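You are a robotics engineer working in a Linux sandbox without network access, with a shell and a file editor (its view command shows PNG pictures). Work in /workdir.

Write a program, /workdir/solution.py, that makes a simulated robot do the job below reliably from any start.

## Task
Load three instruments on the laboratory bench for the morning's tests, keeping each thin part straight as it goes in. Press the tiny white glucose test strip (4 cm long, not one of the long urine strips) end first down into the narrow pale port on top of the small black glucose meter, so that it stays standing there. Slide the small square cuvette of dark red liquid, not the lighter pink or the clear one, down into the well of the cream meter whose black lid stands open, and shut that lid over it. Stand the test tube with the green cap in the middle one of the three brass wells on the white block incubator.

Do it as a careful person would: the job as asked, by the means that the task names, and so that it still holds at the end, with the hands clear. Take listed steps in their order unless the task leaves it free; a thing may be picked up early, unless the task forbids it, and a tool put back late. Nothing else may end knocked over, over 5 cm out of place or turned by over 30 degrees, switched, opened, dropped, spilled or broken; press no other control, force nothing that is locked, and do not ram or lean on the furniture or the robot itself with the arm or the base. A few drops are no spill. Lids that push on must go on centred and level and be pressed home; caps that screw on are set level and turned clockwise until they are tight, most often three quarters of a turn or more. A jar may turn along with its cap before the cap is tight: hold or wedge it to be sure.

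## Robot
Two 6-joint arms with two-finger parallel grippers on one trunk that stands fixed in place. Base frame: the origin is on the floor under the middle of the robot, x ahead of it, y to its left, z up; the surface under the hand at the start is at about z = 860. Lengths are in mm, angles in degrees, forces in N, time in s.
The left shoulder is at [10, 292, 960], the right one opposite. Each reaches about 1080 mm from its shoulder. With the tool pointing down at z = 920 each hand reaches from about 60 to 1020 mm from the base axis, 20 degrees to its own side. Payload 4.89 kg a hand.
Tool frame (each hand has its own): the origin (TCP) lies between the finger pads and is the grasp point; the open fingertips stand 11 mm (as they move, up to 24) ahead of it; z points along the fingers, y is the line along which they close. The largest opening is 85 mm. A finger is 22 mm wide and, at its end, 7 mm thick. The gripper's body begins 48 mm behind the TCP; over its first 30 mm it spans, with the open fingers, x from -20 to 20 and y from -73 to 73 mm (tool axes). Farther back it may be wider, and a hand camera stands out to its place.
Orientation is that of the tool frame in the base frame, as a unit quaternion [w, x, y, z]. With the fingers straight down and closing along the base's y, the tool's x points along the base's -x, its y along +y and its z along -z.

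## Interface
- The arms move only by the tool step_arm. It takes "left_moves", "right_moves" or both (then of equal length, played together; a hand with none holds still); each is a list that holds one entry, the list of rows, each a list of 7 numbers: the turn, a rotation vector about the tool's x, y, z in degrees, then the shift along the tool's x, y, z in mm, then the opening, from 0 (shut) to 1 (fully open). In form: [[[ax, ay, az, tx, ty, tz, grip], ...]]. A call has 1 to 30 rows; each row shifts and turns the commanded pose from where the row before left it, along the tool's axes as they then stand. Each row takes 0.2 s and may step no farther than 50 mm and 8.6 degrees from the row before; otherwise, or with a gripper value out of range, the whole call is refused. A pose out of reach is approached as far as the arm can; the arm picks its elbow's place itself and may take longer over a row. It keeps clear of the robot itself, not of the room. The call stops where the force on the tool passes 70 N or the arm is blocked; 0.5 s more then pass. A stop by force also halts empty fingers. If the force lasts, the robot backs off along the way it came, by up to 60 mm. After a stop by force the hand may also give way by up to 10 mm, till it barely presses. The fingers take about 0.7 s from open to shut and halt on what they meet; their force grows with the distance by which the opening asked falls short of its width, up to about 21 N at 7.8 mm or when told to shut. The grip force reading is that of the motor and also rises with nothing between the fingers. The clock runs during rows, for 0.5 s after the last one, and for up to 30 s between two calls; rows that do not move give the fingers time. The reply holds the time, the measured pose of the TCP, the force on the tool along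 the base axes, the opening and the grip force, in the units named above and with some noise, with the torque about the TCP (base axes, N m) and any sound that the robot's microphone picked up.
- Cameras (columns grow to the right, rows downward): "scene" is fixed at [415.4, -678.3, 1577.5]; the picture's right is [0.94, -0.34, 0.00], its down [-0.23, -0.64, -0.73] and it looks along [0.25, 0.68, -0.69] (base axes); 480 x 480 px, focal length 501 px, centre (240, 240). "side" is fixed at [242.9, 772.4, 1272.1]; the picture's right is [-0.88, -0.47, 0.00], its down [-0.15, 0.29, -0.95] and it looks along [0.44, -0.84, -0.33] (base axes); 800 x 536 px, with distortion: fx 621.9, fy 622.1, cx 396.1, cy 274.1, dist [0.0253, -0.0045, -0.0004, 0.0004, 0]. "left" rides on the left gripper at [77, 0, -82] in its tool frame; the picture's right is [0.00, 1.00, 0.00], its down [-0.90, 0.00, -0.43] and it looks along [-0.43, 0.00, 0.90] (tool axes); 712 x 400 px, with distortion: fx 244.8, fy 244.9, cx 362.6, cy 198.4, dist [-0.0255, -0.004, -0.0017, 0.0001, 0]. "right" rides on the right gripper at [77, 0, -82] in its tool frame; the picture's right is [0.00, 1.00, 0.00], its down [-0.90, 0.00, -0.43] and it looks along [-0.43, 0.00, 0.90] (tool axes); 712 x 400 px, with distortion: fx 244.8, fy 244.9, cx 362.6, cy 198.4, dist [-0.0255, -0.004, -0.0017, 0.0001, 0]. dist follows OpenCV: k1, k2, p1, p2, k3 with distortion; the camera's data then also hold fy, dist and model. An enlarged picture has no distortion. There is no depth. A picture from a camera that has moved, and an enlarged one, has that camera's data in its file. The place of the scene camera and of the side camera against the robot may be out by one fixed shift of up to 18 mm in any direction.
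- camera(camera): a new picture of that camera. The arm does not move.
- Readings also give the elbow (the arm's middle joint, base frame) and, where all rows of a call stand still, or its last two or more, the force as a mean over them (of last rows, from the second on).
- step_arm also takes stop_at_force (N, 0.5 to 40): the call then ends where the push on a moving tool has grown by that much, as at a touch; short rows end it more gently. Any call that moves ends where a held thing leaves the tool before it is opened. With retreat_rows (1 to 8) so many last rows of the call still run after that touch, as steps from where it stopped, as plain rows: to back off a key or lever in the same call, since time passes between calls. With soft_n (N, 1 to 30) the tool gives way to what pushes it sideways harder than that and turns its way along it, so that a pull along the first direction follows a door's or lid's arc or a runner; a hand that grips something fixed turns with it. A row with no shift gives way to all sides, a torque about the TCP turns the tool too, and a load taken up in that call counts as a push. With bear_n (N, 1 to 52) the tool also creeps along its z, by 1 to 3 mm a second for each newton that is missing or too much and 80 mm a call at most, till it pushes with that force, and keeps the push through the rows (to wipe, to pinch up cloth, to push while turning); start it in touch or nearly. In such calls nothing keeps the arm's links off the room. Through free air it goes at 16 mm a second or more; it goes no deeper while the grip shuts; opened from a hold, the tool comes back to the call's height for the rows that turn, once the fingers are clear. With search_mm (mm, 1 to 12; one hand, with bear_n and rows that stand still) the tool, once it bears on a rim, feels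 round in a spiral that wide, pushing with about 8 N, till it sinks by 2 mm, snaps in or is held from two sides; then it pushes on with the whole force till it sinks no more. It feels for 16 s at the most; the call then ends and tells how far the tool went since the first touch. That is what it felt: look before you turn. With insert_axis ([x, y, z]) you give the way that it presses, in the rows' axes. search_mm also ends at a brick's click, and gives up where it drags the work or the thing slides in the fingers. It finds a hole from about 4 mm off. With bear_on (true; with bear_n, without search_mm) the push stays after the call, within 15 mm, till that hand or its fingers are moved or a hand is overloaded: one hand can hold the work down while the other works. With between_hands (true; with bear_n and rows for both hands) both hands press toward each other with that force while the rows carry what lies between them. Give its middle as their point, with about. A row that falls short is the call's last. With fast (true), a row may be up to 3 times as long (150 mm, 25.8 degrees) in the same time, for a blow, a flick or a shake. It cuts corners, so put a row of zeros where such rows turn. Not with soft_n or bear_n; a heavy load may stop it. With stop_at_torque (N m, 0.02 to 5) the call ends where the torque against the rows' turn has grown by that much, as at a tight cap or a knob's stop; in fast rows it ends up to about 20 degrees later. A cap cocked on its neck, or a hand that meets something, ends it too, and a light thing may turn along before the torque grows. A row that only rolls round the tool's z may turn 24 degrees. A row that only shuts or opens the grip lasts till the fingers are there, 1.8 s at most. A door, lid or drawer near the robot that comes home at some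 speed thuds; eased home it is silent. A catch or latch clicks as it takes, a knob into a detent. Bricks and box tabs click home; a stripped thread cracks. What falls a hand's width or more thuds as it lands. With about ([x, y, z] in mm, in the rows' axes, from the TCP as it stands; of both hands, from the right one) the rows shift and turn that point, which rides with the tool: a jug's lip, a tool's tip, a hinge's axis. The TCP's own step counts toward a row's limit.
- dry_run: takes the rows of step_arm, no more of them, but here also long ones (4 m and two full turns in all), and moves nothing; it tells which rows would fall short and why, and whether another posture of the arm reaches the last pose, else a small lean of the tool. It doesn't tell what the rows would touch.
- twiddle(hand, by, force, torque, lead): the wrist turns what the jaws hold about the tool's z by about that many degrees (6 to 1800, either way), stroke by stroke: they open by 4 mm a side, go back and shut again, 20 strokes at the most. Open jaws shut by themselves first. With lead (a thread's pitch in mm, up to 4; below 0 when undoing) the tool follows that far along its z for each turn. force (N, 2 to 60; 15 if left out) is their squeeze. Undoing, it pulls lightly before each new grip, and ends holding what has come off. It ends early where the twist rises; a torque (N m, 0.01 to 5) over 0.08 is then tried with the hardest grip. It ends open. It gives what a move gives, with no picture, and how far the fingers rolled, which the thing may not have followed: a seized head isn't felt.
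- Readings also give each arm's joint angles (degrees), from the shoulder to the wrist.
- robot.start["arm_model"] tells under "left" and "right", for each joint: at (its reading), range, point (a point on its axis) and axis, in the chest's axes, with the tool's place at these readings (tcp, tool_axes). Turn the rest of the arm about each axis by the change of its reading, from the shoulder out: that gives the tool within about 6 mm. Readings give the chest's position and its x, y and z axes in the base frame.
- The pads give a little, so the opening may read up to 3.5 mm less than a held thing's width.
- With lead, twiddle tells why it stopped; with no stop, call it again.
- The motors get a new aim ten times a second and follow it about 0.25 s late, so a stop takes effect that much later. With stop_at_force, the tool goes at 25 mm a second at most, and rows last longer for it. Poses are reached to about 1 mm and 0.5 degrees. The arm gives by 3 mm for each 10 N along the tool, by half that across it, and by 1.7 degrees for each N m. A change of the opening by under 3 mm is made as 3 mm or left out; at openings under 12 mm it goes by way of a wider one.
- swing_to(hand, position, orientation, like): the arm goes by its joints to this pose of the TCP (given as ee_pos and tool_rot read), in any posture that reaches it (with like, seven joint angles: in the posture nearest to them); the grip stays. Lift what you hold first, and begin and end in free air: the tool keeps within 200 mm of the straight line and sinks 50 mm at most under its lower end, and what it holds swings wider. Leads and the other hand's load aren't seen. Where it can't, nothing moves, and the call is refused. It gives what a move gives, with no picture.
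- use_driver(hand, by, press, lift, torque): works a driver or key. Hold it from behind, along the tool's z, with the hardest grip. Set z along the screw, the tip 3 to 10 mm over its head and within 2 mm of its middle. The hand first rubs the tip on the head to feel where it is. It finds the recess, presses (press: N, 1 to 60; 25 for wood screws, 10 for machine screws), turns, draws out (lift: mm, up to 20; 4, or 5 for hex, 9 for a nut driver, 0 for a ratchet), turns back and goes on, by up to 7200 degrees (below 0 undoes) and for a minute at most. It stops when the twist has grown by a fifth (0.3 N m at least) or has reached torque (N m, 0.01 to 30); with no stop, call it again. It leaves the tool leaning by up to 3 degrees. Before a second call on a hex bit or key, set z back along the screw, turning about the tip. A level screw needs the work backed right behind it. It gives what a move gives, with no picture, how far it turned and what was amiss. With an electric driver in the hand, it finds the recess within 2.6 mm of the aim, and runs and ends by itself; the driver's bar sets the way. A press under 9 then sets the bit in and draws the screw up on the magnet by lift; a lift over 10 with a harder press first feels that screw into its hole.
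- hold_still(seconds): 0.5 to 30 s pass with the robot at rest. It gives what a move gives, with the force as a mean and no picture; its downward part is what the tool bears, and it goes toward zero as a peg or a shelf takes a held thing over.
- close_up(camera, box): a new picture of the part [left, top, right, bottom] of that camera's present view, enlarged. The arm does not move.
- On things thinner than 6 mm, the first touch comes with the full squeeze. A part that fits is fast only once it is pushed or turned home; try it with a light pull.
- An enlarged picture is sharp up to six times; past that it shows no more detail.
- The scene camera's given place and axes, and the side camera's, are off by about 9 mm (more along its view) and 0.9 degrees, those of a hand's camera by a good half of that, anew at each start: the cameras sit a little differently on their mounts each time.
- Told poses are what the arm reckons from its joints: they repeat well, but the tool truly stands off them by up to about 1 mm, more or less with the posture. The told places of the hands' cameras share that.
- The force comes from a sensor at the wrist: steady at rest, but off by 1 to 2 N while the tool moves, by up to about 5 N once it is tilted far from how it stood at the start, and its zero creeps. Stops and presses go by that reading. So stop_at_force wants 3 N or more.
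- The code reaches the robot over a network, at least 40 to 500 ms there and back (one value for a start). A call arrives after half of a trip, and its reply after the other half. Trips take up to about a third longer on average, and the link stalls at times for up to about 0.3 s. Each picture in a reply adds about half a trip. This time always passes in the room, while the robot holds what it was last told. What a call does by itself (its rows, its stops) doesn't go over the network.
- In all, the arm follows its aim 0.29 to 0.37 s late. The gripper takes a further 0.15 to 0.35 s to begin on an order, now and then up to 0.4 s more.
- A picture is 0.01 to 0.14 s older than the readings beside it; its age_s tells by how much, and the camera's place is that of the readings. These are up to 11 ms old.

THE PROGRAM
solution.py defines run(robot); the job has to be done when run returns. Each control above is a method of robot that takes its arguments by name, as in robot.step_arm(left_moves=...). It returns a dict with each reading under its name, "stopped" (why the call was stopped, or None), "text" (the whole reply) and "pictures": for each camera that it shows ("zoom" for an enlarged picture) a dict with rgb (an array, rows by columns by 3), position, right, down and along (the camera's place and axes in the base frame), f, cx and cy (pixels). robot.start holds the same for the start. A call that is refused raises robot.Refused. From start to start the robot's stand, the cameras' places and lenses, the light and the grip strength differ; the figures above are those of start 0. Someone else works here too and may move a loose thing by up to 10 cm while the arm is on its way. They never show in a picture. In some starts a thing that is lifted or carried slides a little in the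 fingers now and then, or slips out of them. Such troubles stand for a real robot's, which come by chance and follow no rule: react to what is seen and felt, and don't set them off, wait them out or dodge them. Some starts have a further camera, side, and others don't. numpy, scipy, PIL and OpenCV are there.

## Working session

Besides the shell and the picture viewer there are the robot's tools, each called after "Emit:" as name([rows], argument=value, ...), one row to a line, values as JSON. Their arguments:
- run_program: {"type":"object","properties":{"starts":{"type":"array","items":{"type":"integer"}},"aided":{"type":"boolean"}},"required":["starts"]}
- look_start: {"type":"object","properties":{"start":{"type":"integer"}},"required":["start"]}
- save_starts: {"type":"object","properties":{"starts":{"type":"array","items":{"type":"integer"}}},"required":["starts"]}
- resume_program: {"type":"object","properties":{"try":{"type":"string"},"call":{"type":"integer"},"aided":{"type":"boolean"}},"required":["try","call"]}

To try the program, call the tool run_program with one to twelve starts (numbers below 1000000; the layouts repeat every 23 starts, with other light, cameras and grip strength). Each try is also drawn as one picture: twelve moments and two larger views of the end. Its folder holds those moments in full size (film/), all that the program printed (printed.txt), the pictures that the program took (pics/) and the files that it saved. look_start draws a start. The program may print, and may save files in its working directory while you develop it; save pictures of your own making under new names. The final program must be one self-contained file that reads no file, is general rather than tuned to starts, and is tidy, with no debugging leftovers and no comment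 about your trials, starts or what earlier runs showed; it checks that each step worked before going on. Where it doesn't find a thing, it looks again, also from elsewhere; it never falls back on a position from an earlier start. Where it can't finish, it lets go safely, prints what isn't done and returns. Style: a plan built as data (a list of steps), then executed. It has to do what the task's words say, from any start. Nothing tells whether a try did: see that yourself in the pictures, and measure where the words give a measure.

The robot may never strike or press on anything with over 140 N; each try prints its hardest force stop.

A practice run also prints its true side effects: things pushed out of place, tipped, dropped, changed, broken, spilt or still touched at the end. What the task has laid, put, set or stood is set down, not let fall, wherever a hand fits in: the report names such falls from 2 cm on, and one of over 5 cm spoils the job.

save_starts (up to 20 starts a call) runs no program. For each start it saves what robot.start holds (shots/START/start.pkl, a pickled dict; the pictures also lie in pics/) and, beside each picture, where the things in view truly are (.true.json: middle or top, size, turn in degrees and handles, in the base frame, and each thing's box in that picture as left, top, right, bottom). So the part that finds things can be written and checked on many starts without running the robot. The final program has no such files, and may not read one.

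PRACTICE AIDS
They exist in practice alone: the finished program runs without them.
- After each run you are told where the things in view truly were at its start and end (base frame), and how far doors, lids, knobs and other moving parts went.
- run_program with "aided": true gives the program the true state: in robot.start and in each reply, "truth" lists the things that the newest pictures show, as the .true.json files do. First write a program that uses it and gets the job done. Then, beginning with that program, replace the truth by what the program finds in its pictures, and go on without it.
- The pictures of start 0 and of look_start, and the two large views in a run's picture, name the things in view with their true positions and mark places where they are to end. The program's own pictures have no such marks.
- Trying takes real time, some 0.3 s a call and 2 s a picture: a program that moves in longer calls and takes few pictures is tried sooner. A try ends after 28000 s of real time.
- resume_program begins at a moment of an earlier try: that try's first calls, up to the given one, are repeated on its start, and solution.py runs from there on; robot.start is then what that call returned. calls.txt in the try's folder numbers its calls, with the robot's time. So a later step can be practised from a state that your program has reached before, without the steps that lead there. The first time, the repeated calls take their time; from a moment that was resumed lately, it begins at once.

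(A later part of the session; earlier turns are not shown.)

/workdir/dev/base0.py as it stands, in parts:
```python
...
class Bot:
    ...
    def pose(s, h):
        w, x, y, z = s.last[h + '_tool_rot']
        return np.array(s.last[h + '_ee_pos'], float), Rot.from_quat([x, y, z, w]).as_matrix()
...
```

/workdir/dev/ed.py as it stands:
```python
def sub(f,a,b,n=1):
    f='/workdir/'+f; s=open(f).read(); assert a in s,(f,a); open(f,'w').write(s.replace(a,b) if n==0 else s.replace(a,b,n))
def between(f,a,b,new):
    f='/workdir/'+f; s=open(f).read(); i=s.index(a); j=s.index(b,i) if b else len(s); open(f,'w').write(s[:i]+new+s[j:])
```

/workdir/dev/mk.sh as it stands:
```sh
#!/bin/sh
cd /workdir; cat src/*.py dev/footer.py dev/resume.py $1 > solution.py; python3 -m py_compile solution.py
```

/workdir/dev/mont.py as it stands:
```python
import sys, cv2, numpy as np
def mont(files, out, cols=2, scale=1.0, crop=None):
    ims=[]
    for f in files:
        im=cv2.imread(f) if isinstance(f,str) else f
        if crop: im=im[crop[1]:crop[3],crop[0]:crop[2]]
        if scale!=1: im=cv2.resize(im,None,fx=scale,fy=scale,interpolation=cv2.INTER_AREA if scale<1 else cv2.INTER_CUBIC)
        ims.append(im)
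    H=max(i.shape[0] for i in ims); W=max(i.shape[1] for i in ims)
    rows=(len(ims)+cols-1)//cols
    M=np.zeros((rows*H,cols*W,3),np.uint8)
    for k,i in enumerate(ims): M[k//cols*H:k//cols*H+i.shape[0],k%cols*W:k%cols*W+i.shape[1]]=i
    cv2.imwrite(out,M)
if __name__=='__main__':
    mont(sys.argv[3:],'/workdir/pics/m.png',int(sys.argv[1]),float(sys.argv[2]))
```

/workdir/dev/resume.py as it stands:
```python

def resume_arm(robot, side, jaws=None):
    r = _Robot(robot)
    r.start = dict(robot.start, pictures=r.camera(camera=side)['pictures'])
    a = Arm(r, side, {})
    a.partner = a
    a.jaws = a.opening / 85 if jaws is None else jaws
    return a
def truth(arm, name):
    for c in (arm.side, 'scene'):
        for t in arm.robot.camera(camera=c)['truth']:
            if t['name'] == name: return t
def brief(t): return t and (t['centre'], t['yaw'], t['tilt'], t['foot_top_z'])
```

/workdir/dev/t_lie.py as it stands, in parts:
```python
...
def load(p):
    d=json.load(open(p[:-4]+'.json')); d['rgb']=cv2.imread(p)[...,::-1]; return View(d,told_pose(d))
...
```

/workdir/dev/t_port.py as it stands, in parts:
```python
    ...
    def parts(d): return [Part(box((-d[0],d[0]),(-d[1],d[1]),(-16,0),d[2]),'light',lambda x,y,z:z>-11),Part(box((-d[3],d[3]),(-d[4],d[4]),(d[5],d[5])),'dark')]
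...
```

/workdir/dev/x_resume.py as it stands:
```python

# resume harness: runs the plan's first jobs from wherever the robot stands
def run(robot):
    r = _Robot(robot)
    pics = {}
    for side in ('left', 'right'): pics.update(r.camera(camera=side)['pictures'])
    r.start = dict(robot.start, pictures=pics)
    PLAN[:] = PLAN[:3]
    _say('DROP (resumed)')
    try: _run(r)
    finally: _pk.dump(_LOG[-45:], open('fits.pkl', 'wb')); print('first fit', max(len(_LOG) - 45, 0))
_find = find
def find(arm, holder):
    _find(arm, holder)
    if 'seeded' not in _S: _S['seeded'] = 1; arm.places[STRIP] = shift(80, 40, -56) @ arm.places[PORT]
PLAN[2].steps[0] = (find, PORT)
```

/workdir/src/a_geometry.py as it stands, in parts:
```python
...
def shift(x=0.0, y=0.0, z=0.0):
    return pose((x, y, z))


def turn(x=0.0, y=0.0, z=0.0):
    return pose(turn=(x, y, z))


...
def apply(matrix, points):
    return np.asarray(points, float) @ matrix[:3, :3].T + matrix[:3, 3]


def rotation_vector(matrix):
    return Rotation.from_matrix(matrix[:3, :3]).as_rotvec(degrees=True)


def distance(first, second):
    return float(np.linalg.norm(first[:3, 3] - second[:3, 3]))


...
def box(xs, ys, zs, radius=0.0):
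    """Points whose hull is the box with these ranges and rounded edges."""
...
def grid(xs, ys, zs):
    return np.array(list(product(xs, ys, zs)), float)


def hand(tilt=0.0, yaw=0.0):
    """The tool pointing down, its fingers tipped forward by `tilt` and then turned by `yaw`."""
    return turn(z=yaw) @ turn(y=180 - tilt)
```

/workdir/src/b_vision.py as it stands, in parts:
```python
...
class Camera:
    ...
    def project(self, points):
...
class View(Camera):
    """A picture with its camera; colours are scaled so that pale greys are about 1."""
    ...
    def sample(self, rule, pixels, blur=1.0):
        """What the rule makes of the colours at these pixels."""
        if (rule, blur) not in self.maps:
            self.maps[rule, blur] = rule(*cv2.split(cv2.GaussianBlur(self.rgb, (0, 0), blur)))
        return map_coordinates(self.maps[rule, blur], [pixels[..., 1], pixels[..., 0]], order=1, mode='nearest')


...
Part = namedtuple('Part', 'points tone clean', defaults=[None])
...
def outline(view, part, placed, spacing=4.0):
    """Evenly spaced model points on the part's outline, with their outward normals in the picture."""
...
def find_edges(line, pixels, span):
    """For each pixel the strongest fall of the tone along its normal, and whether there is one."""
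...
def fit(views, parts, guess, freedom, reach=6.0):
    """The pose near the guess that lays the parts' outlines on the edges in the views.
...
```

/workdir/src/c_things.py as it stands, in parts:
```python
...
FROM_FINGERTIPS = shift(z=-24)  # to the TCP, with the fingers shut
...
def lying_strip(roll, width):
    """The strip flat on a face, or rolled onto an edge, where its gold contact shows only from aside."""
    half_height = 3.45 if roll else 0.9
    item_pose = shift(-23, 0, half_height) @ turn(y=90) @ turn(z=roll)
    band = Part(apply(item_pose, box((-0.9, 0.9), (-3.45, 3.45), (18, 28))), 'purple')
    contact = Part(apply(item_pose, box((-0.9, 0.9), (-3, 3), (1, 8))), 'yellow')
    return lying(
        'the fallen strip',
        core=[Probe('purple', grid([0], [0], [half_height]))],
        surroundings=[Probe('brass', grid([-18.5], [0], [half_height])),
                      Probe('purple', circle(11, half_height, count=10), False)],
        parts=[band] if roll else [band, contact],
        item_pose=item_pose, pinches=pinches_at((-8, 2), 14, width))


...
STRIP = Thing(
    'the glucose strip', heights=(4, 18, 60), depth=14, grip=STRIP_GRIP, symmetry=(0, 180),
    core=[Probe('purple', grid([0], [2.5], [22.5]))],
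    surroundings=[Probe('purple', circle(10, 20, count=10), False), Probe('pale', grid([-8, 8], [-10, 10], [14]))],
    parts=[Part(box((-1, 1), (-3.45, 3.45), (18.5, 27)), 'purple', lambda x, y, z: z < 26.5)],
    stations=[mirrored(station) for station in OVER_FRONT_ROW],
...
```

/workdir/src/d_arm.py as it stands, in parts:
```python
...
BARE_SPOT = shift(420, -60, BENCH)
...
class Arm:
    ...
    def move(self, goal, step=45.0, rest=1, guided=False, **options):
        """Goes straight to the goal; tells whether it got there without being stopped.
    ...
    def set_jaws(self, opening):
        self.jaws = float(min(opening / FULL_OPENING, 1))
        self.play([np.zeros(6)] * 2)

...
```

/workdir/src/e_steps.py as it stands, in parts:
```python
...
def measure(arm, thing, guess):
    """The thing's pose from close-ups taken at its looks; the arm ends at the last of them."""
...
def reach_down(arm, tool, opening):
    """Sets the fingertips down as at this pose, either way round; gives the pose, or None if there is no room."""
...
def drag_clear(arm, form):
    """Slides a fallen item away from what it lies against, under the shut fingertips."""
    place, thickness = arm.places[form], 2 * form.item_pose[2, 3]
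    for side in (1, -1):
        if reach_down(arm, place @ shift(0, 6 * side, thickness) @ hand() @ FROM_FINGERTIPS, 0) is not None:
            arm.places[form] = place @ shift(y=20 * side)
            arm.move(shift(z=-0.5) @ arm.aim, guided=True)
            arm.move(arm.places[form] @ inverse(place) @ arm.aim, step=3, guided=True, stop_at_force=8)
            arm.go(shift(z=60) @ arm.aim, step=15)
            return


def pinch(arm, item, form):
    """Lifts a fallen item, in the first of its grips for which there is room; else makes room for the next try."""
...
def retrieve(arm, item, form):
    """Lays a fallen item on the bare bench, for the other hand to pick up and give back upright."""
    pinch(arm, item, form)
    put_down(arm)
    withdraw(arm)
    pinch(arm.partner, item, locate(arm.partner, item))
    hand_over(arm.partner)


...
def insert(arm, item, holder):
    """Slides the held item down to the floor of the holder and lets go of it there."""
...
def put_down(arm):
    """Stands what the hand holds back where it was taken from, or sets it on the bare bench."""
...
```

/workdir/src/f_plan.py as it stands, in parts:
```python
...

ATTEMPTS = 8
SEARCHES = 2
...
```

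View /workdir/pics/m.png

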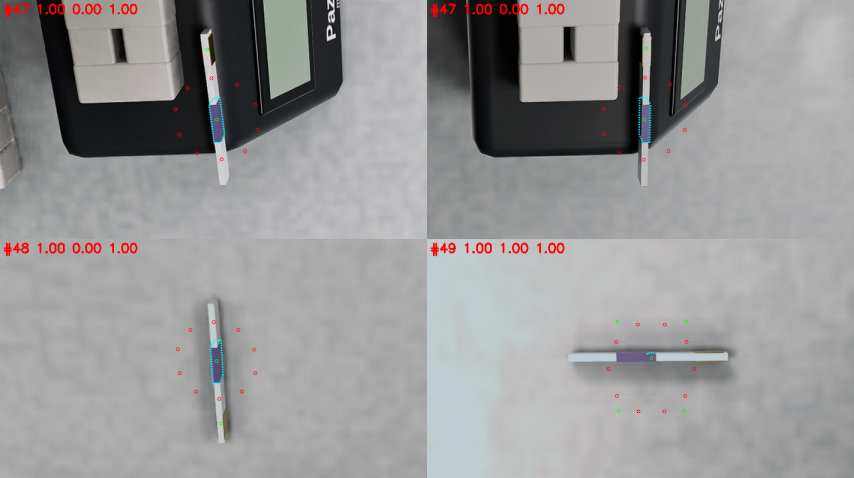

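```bash
cd /workdir; cat dev/fits.py | head -40; python3 - <<'EOF'
import pickle,numpy as np,cv2
L=pickle.load(open('runs/045_start6/fits.pkl','rb'))
ims=[]
for i,v in ((47,0),(47,1),(48,0),(45,0)):
    im=np.asarray(L[i]['views'][v][0]['rgb']); h,w=im.shape[:2]
    ims.append(cv2.resize(im[h//2-150:h//2+150,w//2-50:w//2+50],None,fx=2.2,fy=2.2,interpolation=cv2.INTER_CUBIC))
cv2.imwrite('pics/m.png',np.hstack(ims)[...,::-1])
EOF
```

```text
from lib import *
# fits.py run cols scale idx...
TH={t.name:t for t in(STRIP,PORT,CUVETTE,WELL,TUBE,BRASS_WELL,STRIP.fallen[0],LYING_TUBE,LYING_CUVETTE)}; TH['the fallen strip2']=STRIP.fallen[1]
ims=[]
for a in sys.argv[3:]:
    run,idx=a.split(':'); F=pickle.load(open(f'/workdir/runs/{run}/fits.pkl','rb'))
    for i in idx.split(','):
        e=F[int(i)]; tag=e['tag']
        if tag in TH: parts,pr=TH[tag].parts,TH[tag].core+TH[tag].surroundings
        elif tag=='lid': parts,pr=LID,()
        elif tag.startswith('load'): parts,pr={STRIP.name:STRIP_GRIP,CUVETTE.name:CUVETTE_GRIP,TUBE.name:TUBE_GRIP}[tag[5:]].parts,()
        else: parts,pr=e.get('parts',[]),e.get('probes',())
        for raw,pl in e['views']:
            v=View(raw,pl); im=draw(v,parts,e['pose'],probes=pr); cv2.putText(im,'#%s '%i+' '.join('%.2f'%agreement(v,p,apply(e['pose'],p.points)) for p in pr),(5,22),0,.7,(0,0,255),2); ims.append(im)
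mont(ims,'/workdir/pics/m.png',int(sys.argv[1]),float(sys.argv[2]))
```

View /workdir/pics/m.png

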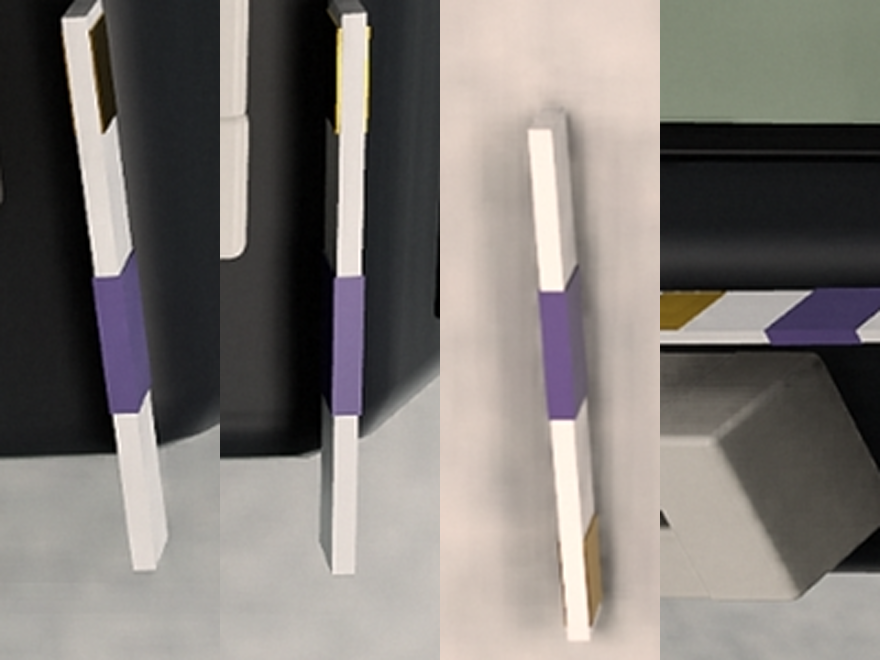

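```bash
cd /workdir/dev; head -12 lib.py; cat > t_edge.py <<'EOF'
from lib import *
F=pickle.load(open('/workdir/runs/045_start6/fits.pkl','rb'))
form=STRIP.fallen[1]
for i in (46,47,48):
    e=F[i]; views=[View(r,p) for r,p in e['views']]
    for zs,hx in (((18,28),.9),((18.5,27.5),.9),((18.3,27.7),1.0)):
        band=[Part(apply(form.item_pose, box((-hx,hx), (-3.45, 3.45), zs)), 'purple')]
        f=fit(views,band,e['guess'],e['freedom']); print(i,zs,round(f.quality,2),f.pose[:3,3].round(1))
    v=views[-1]; l=outline(v,form.parts[0],e['pose']); px=v.project(apply(e['pose'],l.points)); ed,fo=find_edges(l,px,4)
    print(np.where(fo,np.sum((ed-px)*l.normals,1),99).round(0).astype(int))
    print(v.sample(l.tone,px-4*l.normals)[::4].round(2),v.sample(l.tone,px+4*l.normals)[::4].round(2))
EOF
python3 t_edge.py
```

```text
import pickle, glob, sys, time
sys.path.insert(0,'/workdir/dev')
from mont import mont
exec(''.join(open(f).read() for f in sorted(glob.glob('/workdir/src/*.py'))))
np.set_printoptions(precision=2, suppress=True, linewidth=200)
_c={}
def log(run):
    if run not in _c: _c[run]={e['name']:e for e in pickle.load(open(f'/workdir/runs/{run}/log.pkl','rb'))}
    return _c[run]
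def tru(e,n):
    t=[t for t in e['truth'] if t['name']==n][0]; return np.array(t.get('centre',t.get('top')))
def vec(T): return np.r_[T[:3,3],rotation_vector(T)]
46 (18, 28) 0.89 [ 590.3 -397.7  920.7]
46 (18.5, 27.5) 0.93 [ 590.1 -397.8  921.9]
46 (18.3, 27.7) 0.91 [ 590.4 -397.5  920.5]
[ 0  0  0  0 -1 -1 -1  1  1  1  1  1  1  1  1  1  1  1  1  1  1  1 -2 99 99 99 99 99 -2  1  1  1  1  1  1  1  1  1  1  1  1  1  1  1]
[ 0.12  0.15  0.15  0.15  0.15  0.16 -0.11  0.07  0.12  0.13  0.12] [-0.02 -0.11  0.    0.    0.    0.   -0.1  -0.06 -0.02 -0.02 -0.02]
47 (18, 28) 0.73 [ 590.4 -397.5  920.1]
47 (18.5, 27.5) 0.73 [ 590.4 -397.2  920.3]
47 (18.3, 27.7) 0.51 [ 590.5 -397.1  919.6]
[ 0 -1 -1 -1 -1 -1 -1  0  0 -1 -1 -1 -1 -1 -1  0  0  0  0  2  1 -2 -3 -3 -3 -3 -3 -2 99 99 -3 -3 -3 -3 -2 99 99 99 99 99 99 99 99 99]
[ 0.08  0.1   0.1   0.1   0.1   0.11  0.08  0.07  0.07 -0.04 -0.1 ] [-0.01 -0.01 -0.01 -0.01 -0.07 -0.01  0.    0.    0.    0.   -0.11]
48 (18, 28) 0.55 [419.7 -59.6 860.3]
48 (18.5, 27.5) 0.51 [421.3 -59.8 859.5]
48 (18.3, 27.7) 0.88 [419.8 -59.5 860.4]
[99  1  1  0  0  0  0  0  0  0  0  0  0  0  0  0  0  0  0  0  1 99 99 99 99 99 99 99  2  1  1 99 99 99 99 99 99 99 99 99 99 99]
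[ 0.05  0.15  0.15  0.15  0.14  0.12 -0.12 -0.07  0.04  0.04  0.05] [-0.05 -0.13 -0.07 -0.07 -0.07 -0.07 -0.13 -0.06 -0.05 -0.06 -0.05]
```

```bash
cd /workdir/dev; cat > t_edge.py <<'EOF'
from lib import *
S={0:[],1:[]}
for d in sorted(glob.glob('/workdir/runs/04[25]_start*')+glob.glob('/workdir/runs/03[234]_start*')):
    try: F=pickle.load(open(d+'/fits.pkl','rb'))
    except Exception: continue
    for i,e in enumerate(F):
        if e['tag'].startswith('the fallen strip') and e['truth']:
            t=[t for t in e['truth'] if t['name']=='glucose strip']
            if not t or np.linalg.norm(e['pose'][:2,3]-t[0]['centre'][:2])>6 or t[0]['tilt']<85: continue
            z=t[0]['foot_top_z']; k=int(z[1]-z[0]>4)
            if k==int(e['tag'].endswith('2')) and abs(e['guess'][2,3]-z[0])<6 and e['freedom']: S[k].append(e)
print({k:len(v) for k,v in S.items()})
for k in (0,1):
    form=STRIP.fallen[k]; E=S[k][::1+len(S[k])//16]; V=[[View(r,p) for r,p in e['views']] for e in E]
    for zs in ((18,28),(18.4,27.6),(18.5,27.2)):
      for extra in (0,1)[:k+1]:
        parts=[Part(apply(form.item_pose, box((-.9,.9), (-3.45, 3.45), zs)), 'purple')]+form.parts[1:]
        if extra: parts+=[Part(grid(xs,[-.8,.8],[6.9]),'light') for xs in ((-23,-5),(5,17))]
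        q=np.array([fit(v,parts,e['guess'],e['freedom']).quality for v,e in zip(V,E)]); print(k,zs,extra,q.mean().round(2),q)
EOF
python3 t_edge.py
```

```text
{0: 60, 1: 4}
0 (18, 28) 0 0.93 [0.89 0.9  1.   0.9  0.9  0.92 0.89 0.9  0.89 1.   1.   1.   1.   0.89 0.9 ]
0 (18.4, 27.6) 0 0.94 [0.9  0.9  1.   0.92 0.9  0.93 0.92 0.91 0.89 1.   1.   1.   1.   0.9  0.9 ]
0 (18.5, 27.2) 0 0.84 [0.83 0.89 0.89 0.79 0.78 0.81 0.88 0.78 0.8  0.89 0.89 0.89 0.89 0.78 0.82]
1 (18, 28) 0 0.68 [0.89 0.73 0.55 0.57]
1 (18, 28) 1 0.86 [0.89 0.73 0.93 0.88]
1 (18.4, 27.6) 0 0.67 [0.9  0.69 0.46 0.61]
1 (18.4, 27.6) 1 0.86 [0.91 0.74 0.94 0.87]
1 (18.5, 27.2) 0 0.7 [0.88 0.75 0.55 0.64]
1 (18.5, 27.2) 1 0.83 [0.86 0.7  0.93 0.85]
```

```bash
cd /workdir; cat > /tmp/e4.py <<'EOF'
import sys; sys.path.insert(0,'dev')
from ed import *
c='src/c_things.py'; e='src/e_steps.py'
sub(c,'''(1, 8))), 'yellow')
''','''(1, 8))), 'yellow')
    white_edge = [Part(grid(xs, [-0.8, 0.8], [6.9]), 'light') for xs in ((-23, -5), (5, 17))]
''')
sub(c,'parts=[band] if roll else','parts=[band, *white_edge] if roll else')
sub(c,'(18, 28)','(18.3, 27.7)')
sub(e,'''    for side in (1, -1):
        if reach_down(arm, place @ shift(0, 6 * side, thickness) @ hand() @ FROM_FINGERTIPS, 0) is not None:
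            arm.places[form] = place @ shift(y=20 * side)
''','''    for aside, way in ((7, shift(y=20)), (-7, shift(y=-20)), (0, shift(x=40))):
        if reach_down(arm, place @ shift(0, aside, thickness) @ hand() @ FROM_FINGERTIPS, 0) is not None:
            arm.places[form] = place @ way
''')
EOF
python3 /tmp/e4.py; grep -n "DROP" runs/045_start2/dev.txt; sed -n 55,75p runs/045_start2/calls.txt | cut -c1-110; python3 - <<'EOF'
import json,glob
for f in glob.glob('/workdir/shots/2/*.true.json')+glob.glob('/workdir/shots/2/pics/*.true.json'):
    d=json.load(open(f)); d=d if isinstance(d,list) else d.get('things',d)
    for t in d:
        if t['name'] in('strip stand','glucose meter','control dropper','sponge'): print(f[-22:],{k:t[k] for k in t if k not in('box',)})
EOF
```

```text
12:  78.9 DROP the glucose strip row 8 [ 539.6 -420.1  999.3]
82: 556.9 DROP the dark red cuvette row 10 [ 650.2  -80.2 1050.6]
55 79.8 s camera
56 82.0 s step_arm
57 84.0 s step_arm
58 85.2 s step_arm
59 87.0 s step_arm
60 87.3 s close_up
61 89.0 s step_arm
62 90.7 s step_arm
63 91.0 s close_up
64 92.5 s step_arm
65 94.5 s step_arm
66 94.8 s camera
67 95.4 s close_up
68 96.3 s close_up
69 97.1 s close_up
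70 97.9 s close_up
71 98.8 s close_up
72 99.7 s close_up
73 100.5 s close_up
74 101.3 s close_up
75 102.2 s close_up
ics/000_side.true.json {'name': 'sponge', 'centre': [550.0, -230.0, 876.0], 'corners': [[505.0, -260.0, 863.0], [595.0, -260.0, 863.0], [595.0, -200.0, 863.0], [505.0, -200.0, 889.0]], 'top_z': 892.0}
ics/000_side.true.json {'name': 'glucose meter', 'centre': [545.0, -420.0, 897.0], 'size': [70.0, 80.0, 74.0], 'yaw': -90.0, 'tilt': 0, 'foot_top_z': [860.0, 934.0]}
cs/000_scene.true.json {'name': 'sponge', 'centre': [550.0, -230.0, 876.0], 'corners': [[505.0, -260.0, 863.0], [595.0, -260.0, 863.0], [595.0, -200.0, 863.0], [505.0, -200.0, 889.0]], 'top_z': 892.0}
cs/000_scene.true.json {'name': 'glucose meter', 'centre': [545.0, -420.0, 897.0], 'size': [70.0, 80.0, 74.0], 'yaw': -90.0, 'tilt': 0, 'foot_top_z': [860.0, 934.0]}
cs/000_right.true.json {'name': 'sponge', 'centre': [550.0, -230.0, 876.0], 'corners': [[505.0, -260.0, 863.0], [595.0, -260.0, 863.0], [595.0, -200.0, 863.0], [505.0, -200.0, 889.0]], 'top_z': 892.0}
cs/000_right.true.json {'name': 'glucose meter', 'centre': [545.0, -420.0, 897.0], 'size': [70.0, 80.0, 74.0], 'yaw': -90.0, 'tilt': 0, 'foot_top_z': [860.0, 934.0]}
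ics/000_left.true.json {'name': 'sponge', 'centre': [550.0, -230.0, 876.0], 'corners': [[505.0, -260.0, 863.0], [595.0, -260.0, 863.0], [595.0, -200.0, 863.0], [505.0, -200.0, 889.0]], 'top_z': 892.0}
ics/000_left.true.json {'name': 'glucose meter', 'centre': [545.0, -420.0, 897.0], 'size': [70.0, 80.0, 74.0], 'yaw': -90.0, 'tilt': 0, 'foot_top_z': [860.0, 934.0]}
```

```bash
cd /workdir; cat > /tmp/e5.py <<'EOF'
import sys; sys.path.insert(0,'dev')
from ed import *
e='src/e_steps.py'
sub(e,'''    for aside, way in ((7, shift(y=20)), (-7, shift(y=-20)), (0, shift(x=40))):
        if reach_down(arm, place @ shift(0, aside, thickness) @ hand() @ FROM_FINGERTIPS, 0) is not None:
            arm.places[form] = place @ way
''','''    for yaw, aside in ((90, 9), (90, -9), (0, 6), (0, -6)):
        if reach_down(arm, place @ shift(-3, aside, thickness) @ hand(yaw=yaw) @ FROM_FINGERTIPS, 0) is not None:
            arm.places[form] = place @ shift(30, 12 * np.sign(aside))
''')
EOF
python3 /tmp/e5.py; dev/mk.sh dev/x_resume.py
```

```text
(no output)
```

Emit:
resume_program(try="045_start2", call=55, aided=true)

```text
start 2: the program ran to its end; ended at 917 s after 500 calls; force stops 0; side effects: glucose strip was dropped, not set down; picture: runs/046_start2/film.png
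truly, at the start (base frame, mm): glucose strip middle [640.0, -380.0, 884.0], turned -90.0 degrees; glucose meter strip port top [560.0, -420.0, 920.0], turned -90.0 degrees; sample cuvette middle [560.0, -60.0, 888.0], turned -90.0 degrees; haemoglobin meter cuvette well top [855.0, -80.0, 932.0], turned -90.0 degrees; haemoglobin meter lid middle [936.0, -80.0, 977.0], turned to 95.0 degrees (shut 0.0, open 95.0); reagent tube middle [550.0, 450.0, 915.0], turned -90.0 degrees; block incubator middle well top [855.0, 150.0, 948.0], turned -90.0 degrees; sponge middle [550.0, -230.0, 876.0]; control cuvette middle [560.0, -100.0, 888.0], turned -90.0 degrees; strip canister middle [840.0, -165.0, 1382.0], turned -88.0 degrees; cuvette stand middle [560.0, -60.0, 870.0], turned -90.0 degrees; strip canister middle [839.0, -96.0, 1382.0], turned -79.0 degrees; haemoglobin meter read key middle [719.0, -125.0, 902.0], slid to -0.0 (shut 0.0, open 2.0); blank cuvette middle [560.0, -20.0, 888.0], turned -90.0 degrees; glucose meter middle [545.0, -420.0, 897.0], turned -90.0 degrees; label printer print key middle [750.0, -350.0, 937.0], slid to -0.0 (shut 0.0, open 2.0)
truly, at the end (base frame, mm): glucose strip middle [420.0, -48.0, 861.0], turned 90.0 degrees; glucose meter strip port top [548.0, -424.0, 920.0], turned -89.0 degrees; sample cuvette middle [560.0, -60.0, 888.0], turned -90.0 degrees; haemoglobin meter cuvette well top [855.0, -80.0, 932.0], turned -90.0 degrees; haemoglobin meter lid middle [936.0, -80.0, 977.0], turned to 95.0 degrees (shut 0.0, open 95.0); reagent tube middle [550.0, 450.0, 915.0], turned -90.0 degrees; block incubator middle well top [855.0, 150.0, 948.0], turned -90.0 degrees; dropper cap middle [550.0, -510.0, 911.0], turned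 -90.0 degrees; balance tube middle [550.0, 490.0, 915.0], turned -90.0 degrees; urine test strip middle [540.0, -665.0, 883.0], turned 0.0 degrees; glucose meter middle [533.0, -424.0, 897.0], turned -89.0 degrees; spore test vial middle [550.0, 410.0, 899.0], turned -90.0 degrees; urine test strip middle [540.0, -700.0, 883.0], turned 0.0 degrees; work rack middle [550.0, 430.0, 880.0], turned -90.0 degrees; strip rest middle [540.0, -700.0, 871.0], turned -90.0 degrees; urine test strip middle [540.0, -735.0, 883.0], turned 0.0 degrees
truly, parts that move: haemoglobin meter lid turns from 0 (shut) to 95 (open) degrees: 95 at the start, 95 to 95 on the way, 95 at the end; haemoglobin meter read key slides from 0 (shut) to 2 (open) mm: -0 at the start, -0 to -0 on the way, -0 at the end; label printer print key slides from 0 (shut) to 2 (open) mm: -0 at the start, -0 to -0 on the way, -0 at the end; label printer power switch turns from 0 (shut) to 24 (open) degrees: -0 at the start, -0 to -0 on the way, -0 at the end; urine strip reader power switch turns from 0 (shut) to 24 (open) degrees: -0 at the start, -0 to -0 on the way, -0 at the end; urine strip reader start key slides from 0 (shut) to 2 (open) mm: -0 at the start, -0 to -0 on the way, -0 at the end; urine strip reader tray slides from 0 (shut) to 135 (open) mm: 0 at the start, 0 to 0 on the way, 0 at the end; haemoglobin meter zero key slides from 0 (shut) to 2 (open) mm: -0 at the start, -0 to -0 on the way, -0 at the end
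Setback: there was no room for the fingers at the fallen strip.
Setback: there was no room for the fingers at the fallen strip.
Setback: there was no room for the fingers at the fallen strip.
Setback: the glucose strip slipped out of the fingers.
Setback: the fingers did not close on the fallen strip.
Setback: the fingers did not close on the fallen strip.
Setback: the fingers did not close on the fallen strip.
Setback: the fingers did not close on the fallen strip.
Not done: press the strip into the glucose meter (the fingers did not close on the fallen strip).
first fit 48
```

```bash
cd /workdir; cat > dev/br.sh <<'EOF'
#!/bin/sh
grep -E "DROP|lies \[|STOP|measure.* 2 OK|glance" /workdir/runs/$1/dev.txt | sed -E 's/stopped in |the force on the tool |; the commanded pose[^[]*|changed by as much as was asked|like \[[^]]*\]| hand|STOP|\[\]//g; s/ +/ /g' | cut -c1-120
EOF
cat > dev/holds.py <<'EOF'
import re,sys
for run in sys.argv[1:]:
    on=False; print(run)
    for l in open(f'/workdir/runs/{run}/trace.txt'):
        m=re.match(r'\s*(\S+) (\d+) (\S+) (\d+) aim \[(.*?)\] off \[(.*?)\].* F (\[.*?\]) open (\S+)',l)
        if not m: continue
        t,n,f,r,aim,off,F,o=m.groups(); o=float(o); z=float(aim.split()[2])
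        if not on and f=='set_jaws' and z<895 and o<10: on=True; out=['%s #%s [%s] dz%s F%s:'%(t,n,aim,off.split()[2],F)]; t0=float(t)
        if on:
            out.append('%.0f/%s'%(float(t)-t0,o))
            if o>10 or o<0.5: on=False; print(' '.join(out))
EOF
chmod +x dev/br.sh; dev/br.sh 046_start2 | tail -48; python3 dev/holds.py 046_start2 045_start3
```

```text
 161.1 call 61 row 10 (right): [607.1, -412.4, 915.6] [-0.2, -0.3, 1.4] 13.6 
 171.2 call 65 row 11 (right): [610.7, -435.1, 904.0] [-0.3, -0.2, 1.1] 13.6 
 186.4 call 71 row 11 (right): [617.7, -421.4, 901.3] [-1.0, -0.3, 1.8] 0.0 
 196.5 call 75 row 12 (right): [600.0, -425.6, 898.9] [-0.5, -0.4, 1.1] 0.0 
 211.3 call 81 row 11 (right): [614.9, -422.4, 901.2] [-0.2, -0.2, 1.7] 0.0 
 220.9 call 85 row 10 (right): [602.8, -424.5, 909.9] [0.1, 0.1, 0.8] 0.0 
 229.5 #14 glance lucose strip 1 no q 0.69 err [-49.67 2.86 72.63] yaw 0.0
 237.0 #16 measure fallen strip 2 OK q 0.99 err [-0.22 0.06 0.44] yaw -80.2
 247.4 call 101 row 10 (right): [606.8, -410.9, 914.8] [0.1, 0.8, 1.5] 14.0 
 257.8 call 105 row 11 (right): [611.5, -433.8, 903.2] [-0.4, 0.1, 0.7] 14.0 
 272.7 call 111 row 11 (right): [618.2, -421.1, 901.1] [0.1, 0.2, 1.0] 0.0 
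 282.8 call 115 row 12 (right): [600.5, -424.8, 898.7] [0.0, -0.5, 1.5] 0.0 
 297.3 call 121 row 11 (right): [614.8, -422.0, 901.2] [0.0, -0.6, 2.1] 0.0 
 307.0 call 125 row 11 (right): [603.0, -424.1, 907.9] [0.5, 0.2, 0.6] 0.0 
 315.7 #17 glance lucose strip 1 no q 1.00 err [-50.51 2.88 73.69] yaw 0.2
 323.3 #19 measure fallen strip 2 OK q 1.00 err [-0.25 -0. 0.05] yaw -80.2
 333.5 call 141 row 10 (right): [607.1, -411.8, 915.1] [1.2, 0.4, 1.0] 14.0 
 343.8 call 145 row 11 (right): [611.2, -433.6, 903.2] [-0.2, -0.3, 1.1] 14.0 
 358.7 call 151 row 11 (right): [617.8, -421.8, 901.0] [0.5, 0.0, 1.1] 0.0 
 371.5 call 156 row 9 (right): [600.0, -424.4, 885.0] [-0.1, -0.1, 0.8] 0.0 
 376.5 call 158 row 12 (right): [593.1, -455.4, 884.9] [0.1, 1.0, 0.2] 0.0 
 389.5 #20 glance lucose strip 1 no q 0.62 err [-41.14 31.76 76.06] yaw 0.5
 397.1 #22 measure fallen strip 2 OK q 1.00 err [-0.15 -0.59 -1.47] yaw -80.5
 407.4 call 175 row 10 (right): [601.3, -441.7, 913.9] [0.1, 0.1, 0.4] 14.0 
 420.4 call 180 row 7 (right): [605.4, -463.9, 885.9] [0.0, -0.2, 0.5] 14.0 
 445.3 call 189 row 5 (right): [428.2, -59.7, 885.8] [-0.7, -0.5, 0.7] 5.6 
 446.9 call 190 row 3 (right): [428.2, -59.7, 885.8] [-0.5, -0.1, 0.7] 5.6 
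 464.3 #24 measure fallen strip 2 OK q 1.00 err [ 0.09 -0.15 -0.32] yaw 1.1
 478.6 call 204 row 9 (left): [404.7, -60.4, 886.0] [0.0, -0.4, 0.2] 14.0 
 488.2 call 208 row 9 (left): the held thing left the tool[414.5, -40.3, 1054.0] [-0.7, -0.8, -0.4] 0.0 ['heard: thud, t
 501.6 #25 glance lucose strip 1 no q 0.65 err [ 179.45 -475.34 76.37] yaw 0.6
 668.0 #58 measure fallen strip 2 OK q 1.00 err [ 0.76 -0.92 -1.31] yaw -70.4
 681.4 call 359 row 7 (right): [378.2, 64.6, 885.5] [-0.6, -0.1, 1.3] 14.0 
 683.2 call 360 row 2 (right): the held thing left the tool[378.1, 64.9, 886.4] [0.1, -0.4, 3.8] 0.0 ['heard: thud']
 694.2 #59 glance lucose strip 1 no q 0.62 err [ 169.57 -478.31 75.92] yaw 0.5
 733.3 #72 measure fallen strip 2 OK q 1.00 err [ 0.27 -0.81 -0.72] yaw -70.7
 746.7 call 407 row 8 (right): [387.5, 67.9, 885.7] [-0.2, -0.7, 2.1] 14.0 
 748.5 call 408 row 2 (right): the held thing left the tool[387.8, 67.8, 885.4] [0.6, -0.8, 0.3] 0.0 
 759.4 #73 glance lucose strip 1 no q 0.62 err [ 149.57 -484.33 76.2 ] yaw 0.5
 796.5 #87 measure fallen strip 2 OK q 0.99 err [ 0.32 -0.13 0.44] yaw -83.2
 810.1 call 452 row 9 (right): [410.2, 75.3, 885.6] [-0.3, -0.7, 2.0] 14.0 
 822.8 #88 glance lucose strip 1 no q 0.65 err [ 148.59 -485.33 76.07] yaw 0.6
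 833.8 #90 measure fallen strip 2 OK q 1.00 err [-0.15 -0.4 0.7 ] yaw -89.2
 847.7 call 471 row 8 (right): [411.8, 76.3, 885.7] [-0.3, 0.1, 1.0] 14.0 
 872.7 call 480 row 5 (right): [405.7, -59.7, 885.8] [-0.5, -0.7, 0.9] 6.0 
 874.2 call 481 row 3 (right): [405.7, -59.7, 885.7] [-0.3, -0.6, 0.7] 6.0 
 891.7 #92 measure fallen strip 2 OK q 1.00 err [-0.31 0.12 -0.65] yaw -0.1
 905.3 call 495 row 9 (left): [406.6, -59.8, 885.9] [-0.5, -0.4, 0.5] 14.0 
046_start2
045_start3
147.1 #102 [ 549.6 -395.9  886.4] dz0.2 F[-0.1, -1.0, -0.6]: 0/5.5 3/0.0
220.7 #148 [ 564.  -373.1  886.5] dz0. F[0.3, -0.8, -2.1]: 0/6.0 3/6.0 5/6.0 12/6.0 13/6.0 17/6.0 19/6.0 20/6.0 22/6.0 23/6.5 25/13.9
277.0 #172 [405.  -60.7 886.4] dz0. F[-0.9, 0.7, 0.4]: 0/0.0
351.0 #220 [471.2 -23.9 886.4] dz0.1 F[1.4, -2.3, -1.1]: 0/5.5 3/5.5 6/6.0 9/6.0 11/6.0 12/5.5 14/5.5 16/5.5 17/13.9
399.6 #242 [406.3 -60.  886.5] dz0. F[-1.1, -0.3, 0.9]: 0/6.0 3/6.0 5/6.0 12/6.0 15/6.0 17/30.0
```

```bash
cd /workdir; cat > dev/x_hold.py <<'EOF'

def run(robot):
    a = resume_arm(robot, 'right'); res = {}
    for n in range(36):
        kind = 'ABC'[n % 3]
        a.set_jaws(40); t = truth(a, 'glucose strip')
        if not t or t['centre'][2] > 864 or t['centre'][2] < 850: print('gone', brief(t)); break
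        place = shift(*t['centre'][:2], 860) @ turn(z=t['yaw'] % 180 - 270)
        lean = 35 if kind == 'C' else 15
        tool = reach_down(a, place @ shift(-3, 0, 11 * np.sin(np.radians(lean))) @ hand(lean) @ FROM_FINGERTIPS, 14)
        if tool is None: print('blocked'); break
        z = a.pose[2, 3] - tool[2, 3]
        if kind != 'A': a.set_jaws(6.2)
        a.set_jaws(0); o = [a.opening]
        a.move(shift(z=12) @ a.aim, step=12); o.append(a.opening)
        home = pose((420, -250, a.aim[2, 3]), rotation_vector(a.aim))
        for g in (home, shift(0, 60, 0) @ home, home):
            if a.opening > 1: a.move(g, step=30); o.append(a.opening)
        if a.opening > 1: a.move(shift(z=-16) @ home, step=2, stop_at_force=3)
        a.set_jaws(14); a.move(shift(z=90) @ a.aim, step=20)
        res.setdefault(kind, []).append('%.1f:%s' % (z, 'ok%.1f' % o[-1] if o[-1] > 1 else 'X%d' % sum(v > 1 for v in o)))
    for k in res: print(k, *res[k])
EOF
dev/mk.sh dev/x_hold.py
```

```text
(no output)
```

Emit:
resume_program(try="026_start3", call=79, aided=true)

```text
start 3: the program ran to its end; ended at 1190 s after 534 calls; force stops 0; side effects: none; picture: runs/047_start3/film.png
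truly, at the start (base frame, mm): glucose strip middle [690.0, -380.0, 884.0], turned -90.0 degrees; glucose meter strip port top [610.0, -420.0, 920.0], turned -90.0 degrees; sample cuvette middle [610.0, -60.0, 888.0], turned -90.0 degrees; haemoglobin meter cuvette well top [905.0, -80.0, 932.0], turned -90.0 degrees; haemoglobin meter lid middle [986.0, -80.0, 977.0], turned to 95.0 degrees (shut 0.0, open 95.0); reagent tube middle [600.0, 450.0, 915.0], turned -90.0 degrees; block incubator middle well top [905.0, 150.0, 948.0], turned -90.0 degrees; blood tube middle [580.0, 200.0, 915.0], turned -90.0 degrees; blood tube middle [620.0, 160.0, 915.0], turned -90.0 degrees; sponge middle [600.0, -230.0, 876.0]; blood tube middle [620.0, 240.0, 915.0], turned -90.0 degrees; blood tube middle [580.0, 280.0, 915.0], turned -90.0 degrees; sample rack middle [600.0, 220.0, 885.0], turned -90.0 degrees; glucose meter middle [595.0, -420.0, 897.0], turned -90.0 degrees; control cuvette middle [610.0, -100.0, 888.0], turned -90.0 degrees; blank cuvette middle [610.0, -20.0, 888.0], turned -90.0 degrees
truly, at the end (base frame, mm): glucose strip middle [417.0, -234.0, 861.0], turned 13.0 degrees; glucose meter strip port top [610.0, -420.0, 920.0], turned -90.0 degrees; sample cuvette middle [610.0, -60.0, 888.0], turned -90.0 degrees; haemoglobin meter cuvette well top [905.0, -80.0, 932.0], turned -90.0 degrees; haemoglobin meter lid middle [986.0, -80.0, 977.0], turned to 95.0 degrees (shut 0.0, open 95.0); reagent tube middle [600.0, 450.0, 915.0], turned -90.0 degrees; block incubator middle well top [905.0, 150.0, 948.0], turned -90.0 degrees; sponge middle [600.0, -230.0, 876.0]; control cuvette middle [610.0, -100.0, 888.0], turned -90.0 degrees; glucose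 meter middle [595.0, -420.0, 897.0], turned -90.0 degrees; cuvette stand middle [610.0, -60.0, 870.0], turned -90.0 degrees; blank cuvette middle [610.0, -20.0, 888.0], turned -90.0 degrees; dropper cap middle [600.0, -510.0, 911.0], turned -90.0 degrees; strip stand middle [690.0, -398.0, 869.0], turned -90.0 degrees; control dropper middle [600.0, -510.0, 890.0], turned -90.0 degrees; label printer power switch middle [768.0, -366.0, 902.0], turned to -0.0 degrees (shut 0.0, open 24.0)
truly, parts that move: haemoglobin meter lid turns from 0 (shut) to 95 (open) degrees: 95 at the start, 95 to 95 on the way, 95 at the end; label printer power switch turns from 0 (shut) to 24 (open) degrees: -0 at the start, -0 to -0 on the way, -0 at the end; label printer print key slides from 0 (shut) to 2 (open) mm: -0 at the start, -0 to -0 on the way, -0 at the end; urine strip reader power switch turns from 0 (shut) to 24 (open) degrees: -0 at the start, -0 to -0 on the way, -0 at the end; urine strip reader start key slides from 0 (shut) to 2 (open) mm: -0 at the start, -0 to -0 on the way, -0 at the end; haemoglobin meter read key slides from 0 (shut) to 2 (open) mm: -0 at the start, -0 to -0 on the way, -0 at the end; haemoglobin meter zero key slides from 0 (shut) to 2 (open) mm: -0 at the start, -0 to -0 on the way, -0 at the end
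A 0.4:ok6.0 0.3:ok6.0 0.3:ok5.5 0.6:ok6.0 0.6:ok6.0 0.4:ok6.0 0.4:ok6.0 0.4:ok6.0 0.3:ok6.0 0.6:X0 0.4:ok6.0 0.3:X4
B 0.3:ok5.5 0.5:ok6.0 0.4:ok5.5 0.5:ok6.0 0.5:ok6.0 0.2:ok6.0 0.4:ok5.5 0.3:ok5.5 0.3:ok6.0 0.4:X0 0.4:ok5.5 0.3:ok6.0
C 0.3:X0 0.5:ok6.0 0.2:ok6.0 0.5:ok6.0 0.4:ok6.0 0.3:ok6.0 0.3:ok6.0 0.3:X0 0.3:ok6.0 0.3:ok6.5 0.3:ok6.0 0.4:ok6.0
```

```bash
cd /workdir; cat > /tmp/e6.py <<'EOF'
import sys; sys.path.insert(0,'dev')
from ed import *
e='src/e_steps.py'
sub(e,'''    """Lays a fallen item on the bare bench, for the other hand to pick up and give back upright."""
    pinch(arm, item, form)
    put_down(arm)
''','''    """Lays a fallen item within reach of the other hand, which picks it up and gives it back upright."""
    if distance(arm.places[form], BARE_SPOT) > 100:
        pinch(arm, item, form)
        put_down(arm)
''')
sub('src/f_plan.py','ATTEMPTS = 8','ATTEMPTS = 14')
EOF
python3 /tmp/e6.py; sed -n '/^def reach_down/,/^# ---.*putting in/p' src/e_steps.py; dev/mkd.sh '_SEED=2; _DROPS={STRIP:(6,10), CUVETTE:(7,12), TUBE:(10,24)}'
```

```text
def reach_down(arm, tool, opening):
    """Sets the fingertips down as at this pose, either way round; gives the pose, or None if there is no room."""
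    goal = min((tool @ turn(z=roll) for roll in (0, 180)), key=lambda rolled: angle(rolled, hand()))
    above = shift(z=110) @ goal
    arm.travel(above)
    arm.set_jaws(opening)
    if not arm.move(shift(z=5) @ goal, step=10, stop_at_force=4):
        arm.go(above)
        return None
    arm.move(shift(z=-10) @ goal, step=1, guided=True, stop_at_force=3)
    return goal


def drag_clear(arm, form):
    """Slides a fallen item away from what it lies against, under the shut fingertips."""
    place, thickness = arm.places[form], 2 * form.item_pose[2, 3]
    for yaw, aside in ((90, 9), (90, -9), (0, 6), (0, -6)):
        if reach_down(arm, place @ shift(-3, aside, thickness) @ hand(yaw=yaw) @ FROM_FINGERTIPS, 0) is not None:
            arm.places[form] = place @ shift(30, 12 * np.sign(aside))
            arm.move(shift(z=-0.5) @ arm.aim, guided=True)
            arm.move(arm.places[form] @ inverse(place) @ arm.aim, step=3, guided=True, stop_at_force=8)
            arm.go(shift(z=60) @ arm.aim, step=15)
            return


def pinch(arm, item, form):
    """Lifts a fallen item, in the first of its grips for which there is room; else makes room for the next try."""
    place = arm.places[form]
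    for grip in form.pinches:
        tool = reach_down(arm, place @ grip.tool, grip.opening)
        if tool is not None:
            arm.shut_on(form.name, grip.width)
            arm.load = Load(item, form, grip, inverse(tool) @ arm.places.pop(form))
            arm.go(shift(z=120) @ arm.aim, step=12)
            return
    drag_clear(arm, form)
    raise Setback(f'there was no room for the fingers at {form.name}')


def hand_over(giver):
    """Holds a pinched item out, and has the other hand take it by its top."""
    taker, (item, form, _, in_hand) = giver.partner, giver.load
    giver.travel(giver.own_side(OFFERED) @ inverse(in_hand))
    offered = giver.pose @ in_hand @ form.item_pose
    place = min((offered @ turn(z=yaw) for yaw in item.symmetry),
                key=lambda side: angle(side @ item.grip.tool, hand(20)))
    taker.set_jaws(item.grip.opening)
    taker.travel(place @ shift(z=140) @ item.grip.tool)
    taker.go(place @ item.looks[-1], rest=2)
    place = glance(taker, item, place, (2, 2, 2, 0.5, 0.5, 0.5))
    if place is None:
        raise Setback(f'{item.name} is not seen in the {giver.side} hand')
    grasp(taker, item, place, higher=7)
    let_go(giver)
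    giver.go(giver.aim @ shift(z=-70), step=20)
    withdraw(giver)


def retrieve(arm, item, form):
    """Lays a fallen item within reach of the other hand, which picks it up and gives it back upright."""
    if distance(arm.places[form], BARE_SPOT) > 100:
        pinch(arm, item, form)
        put_down(arm)
    withdraw(arm)
    pinch(arm.partner, item, locate(arm.partner, item))
    hand_over(arm.partner)


# ---------------------------------------------------------------- putting in
ok
```

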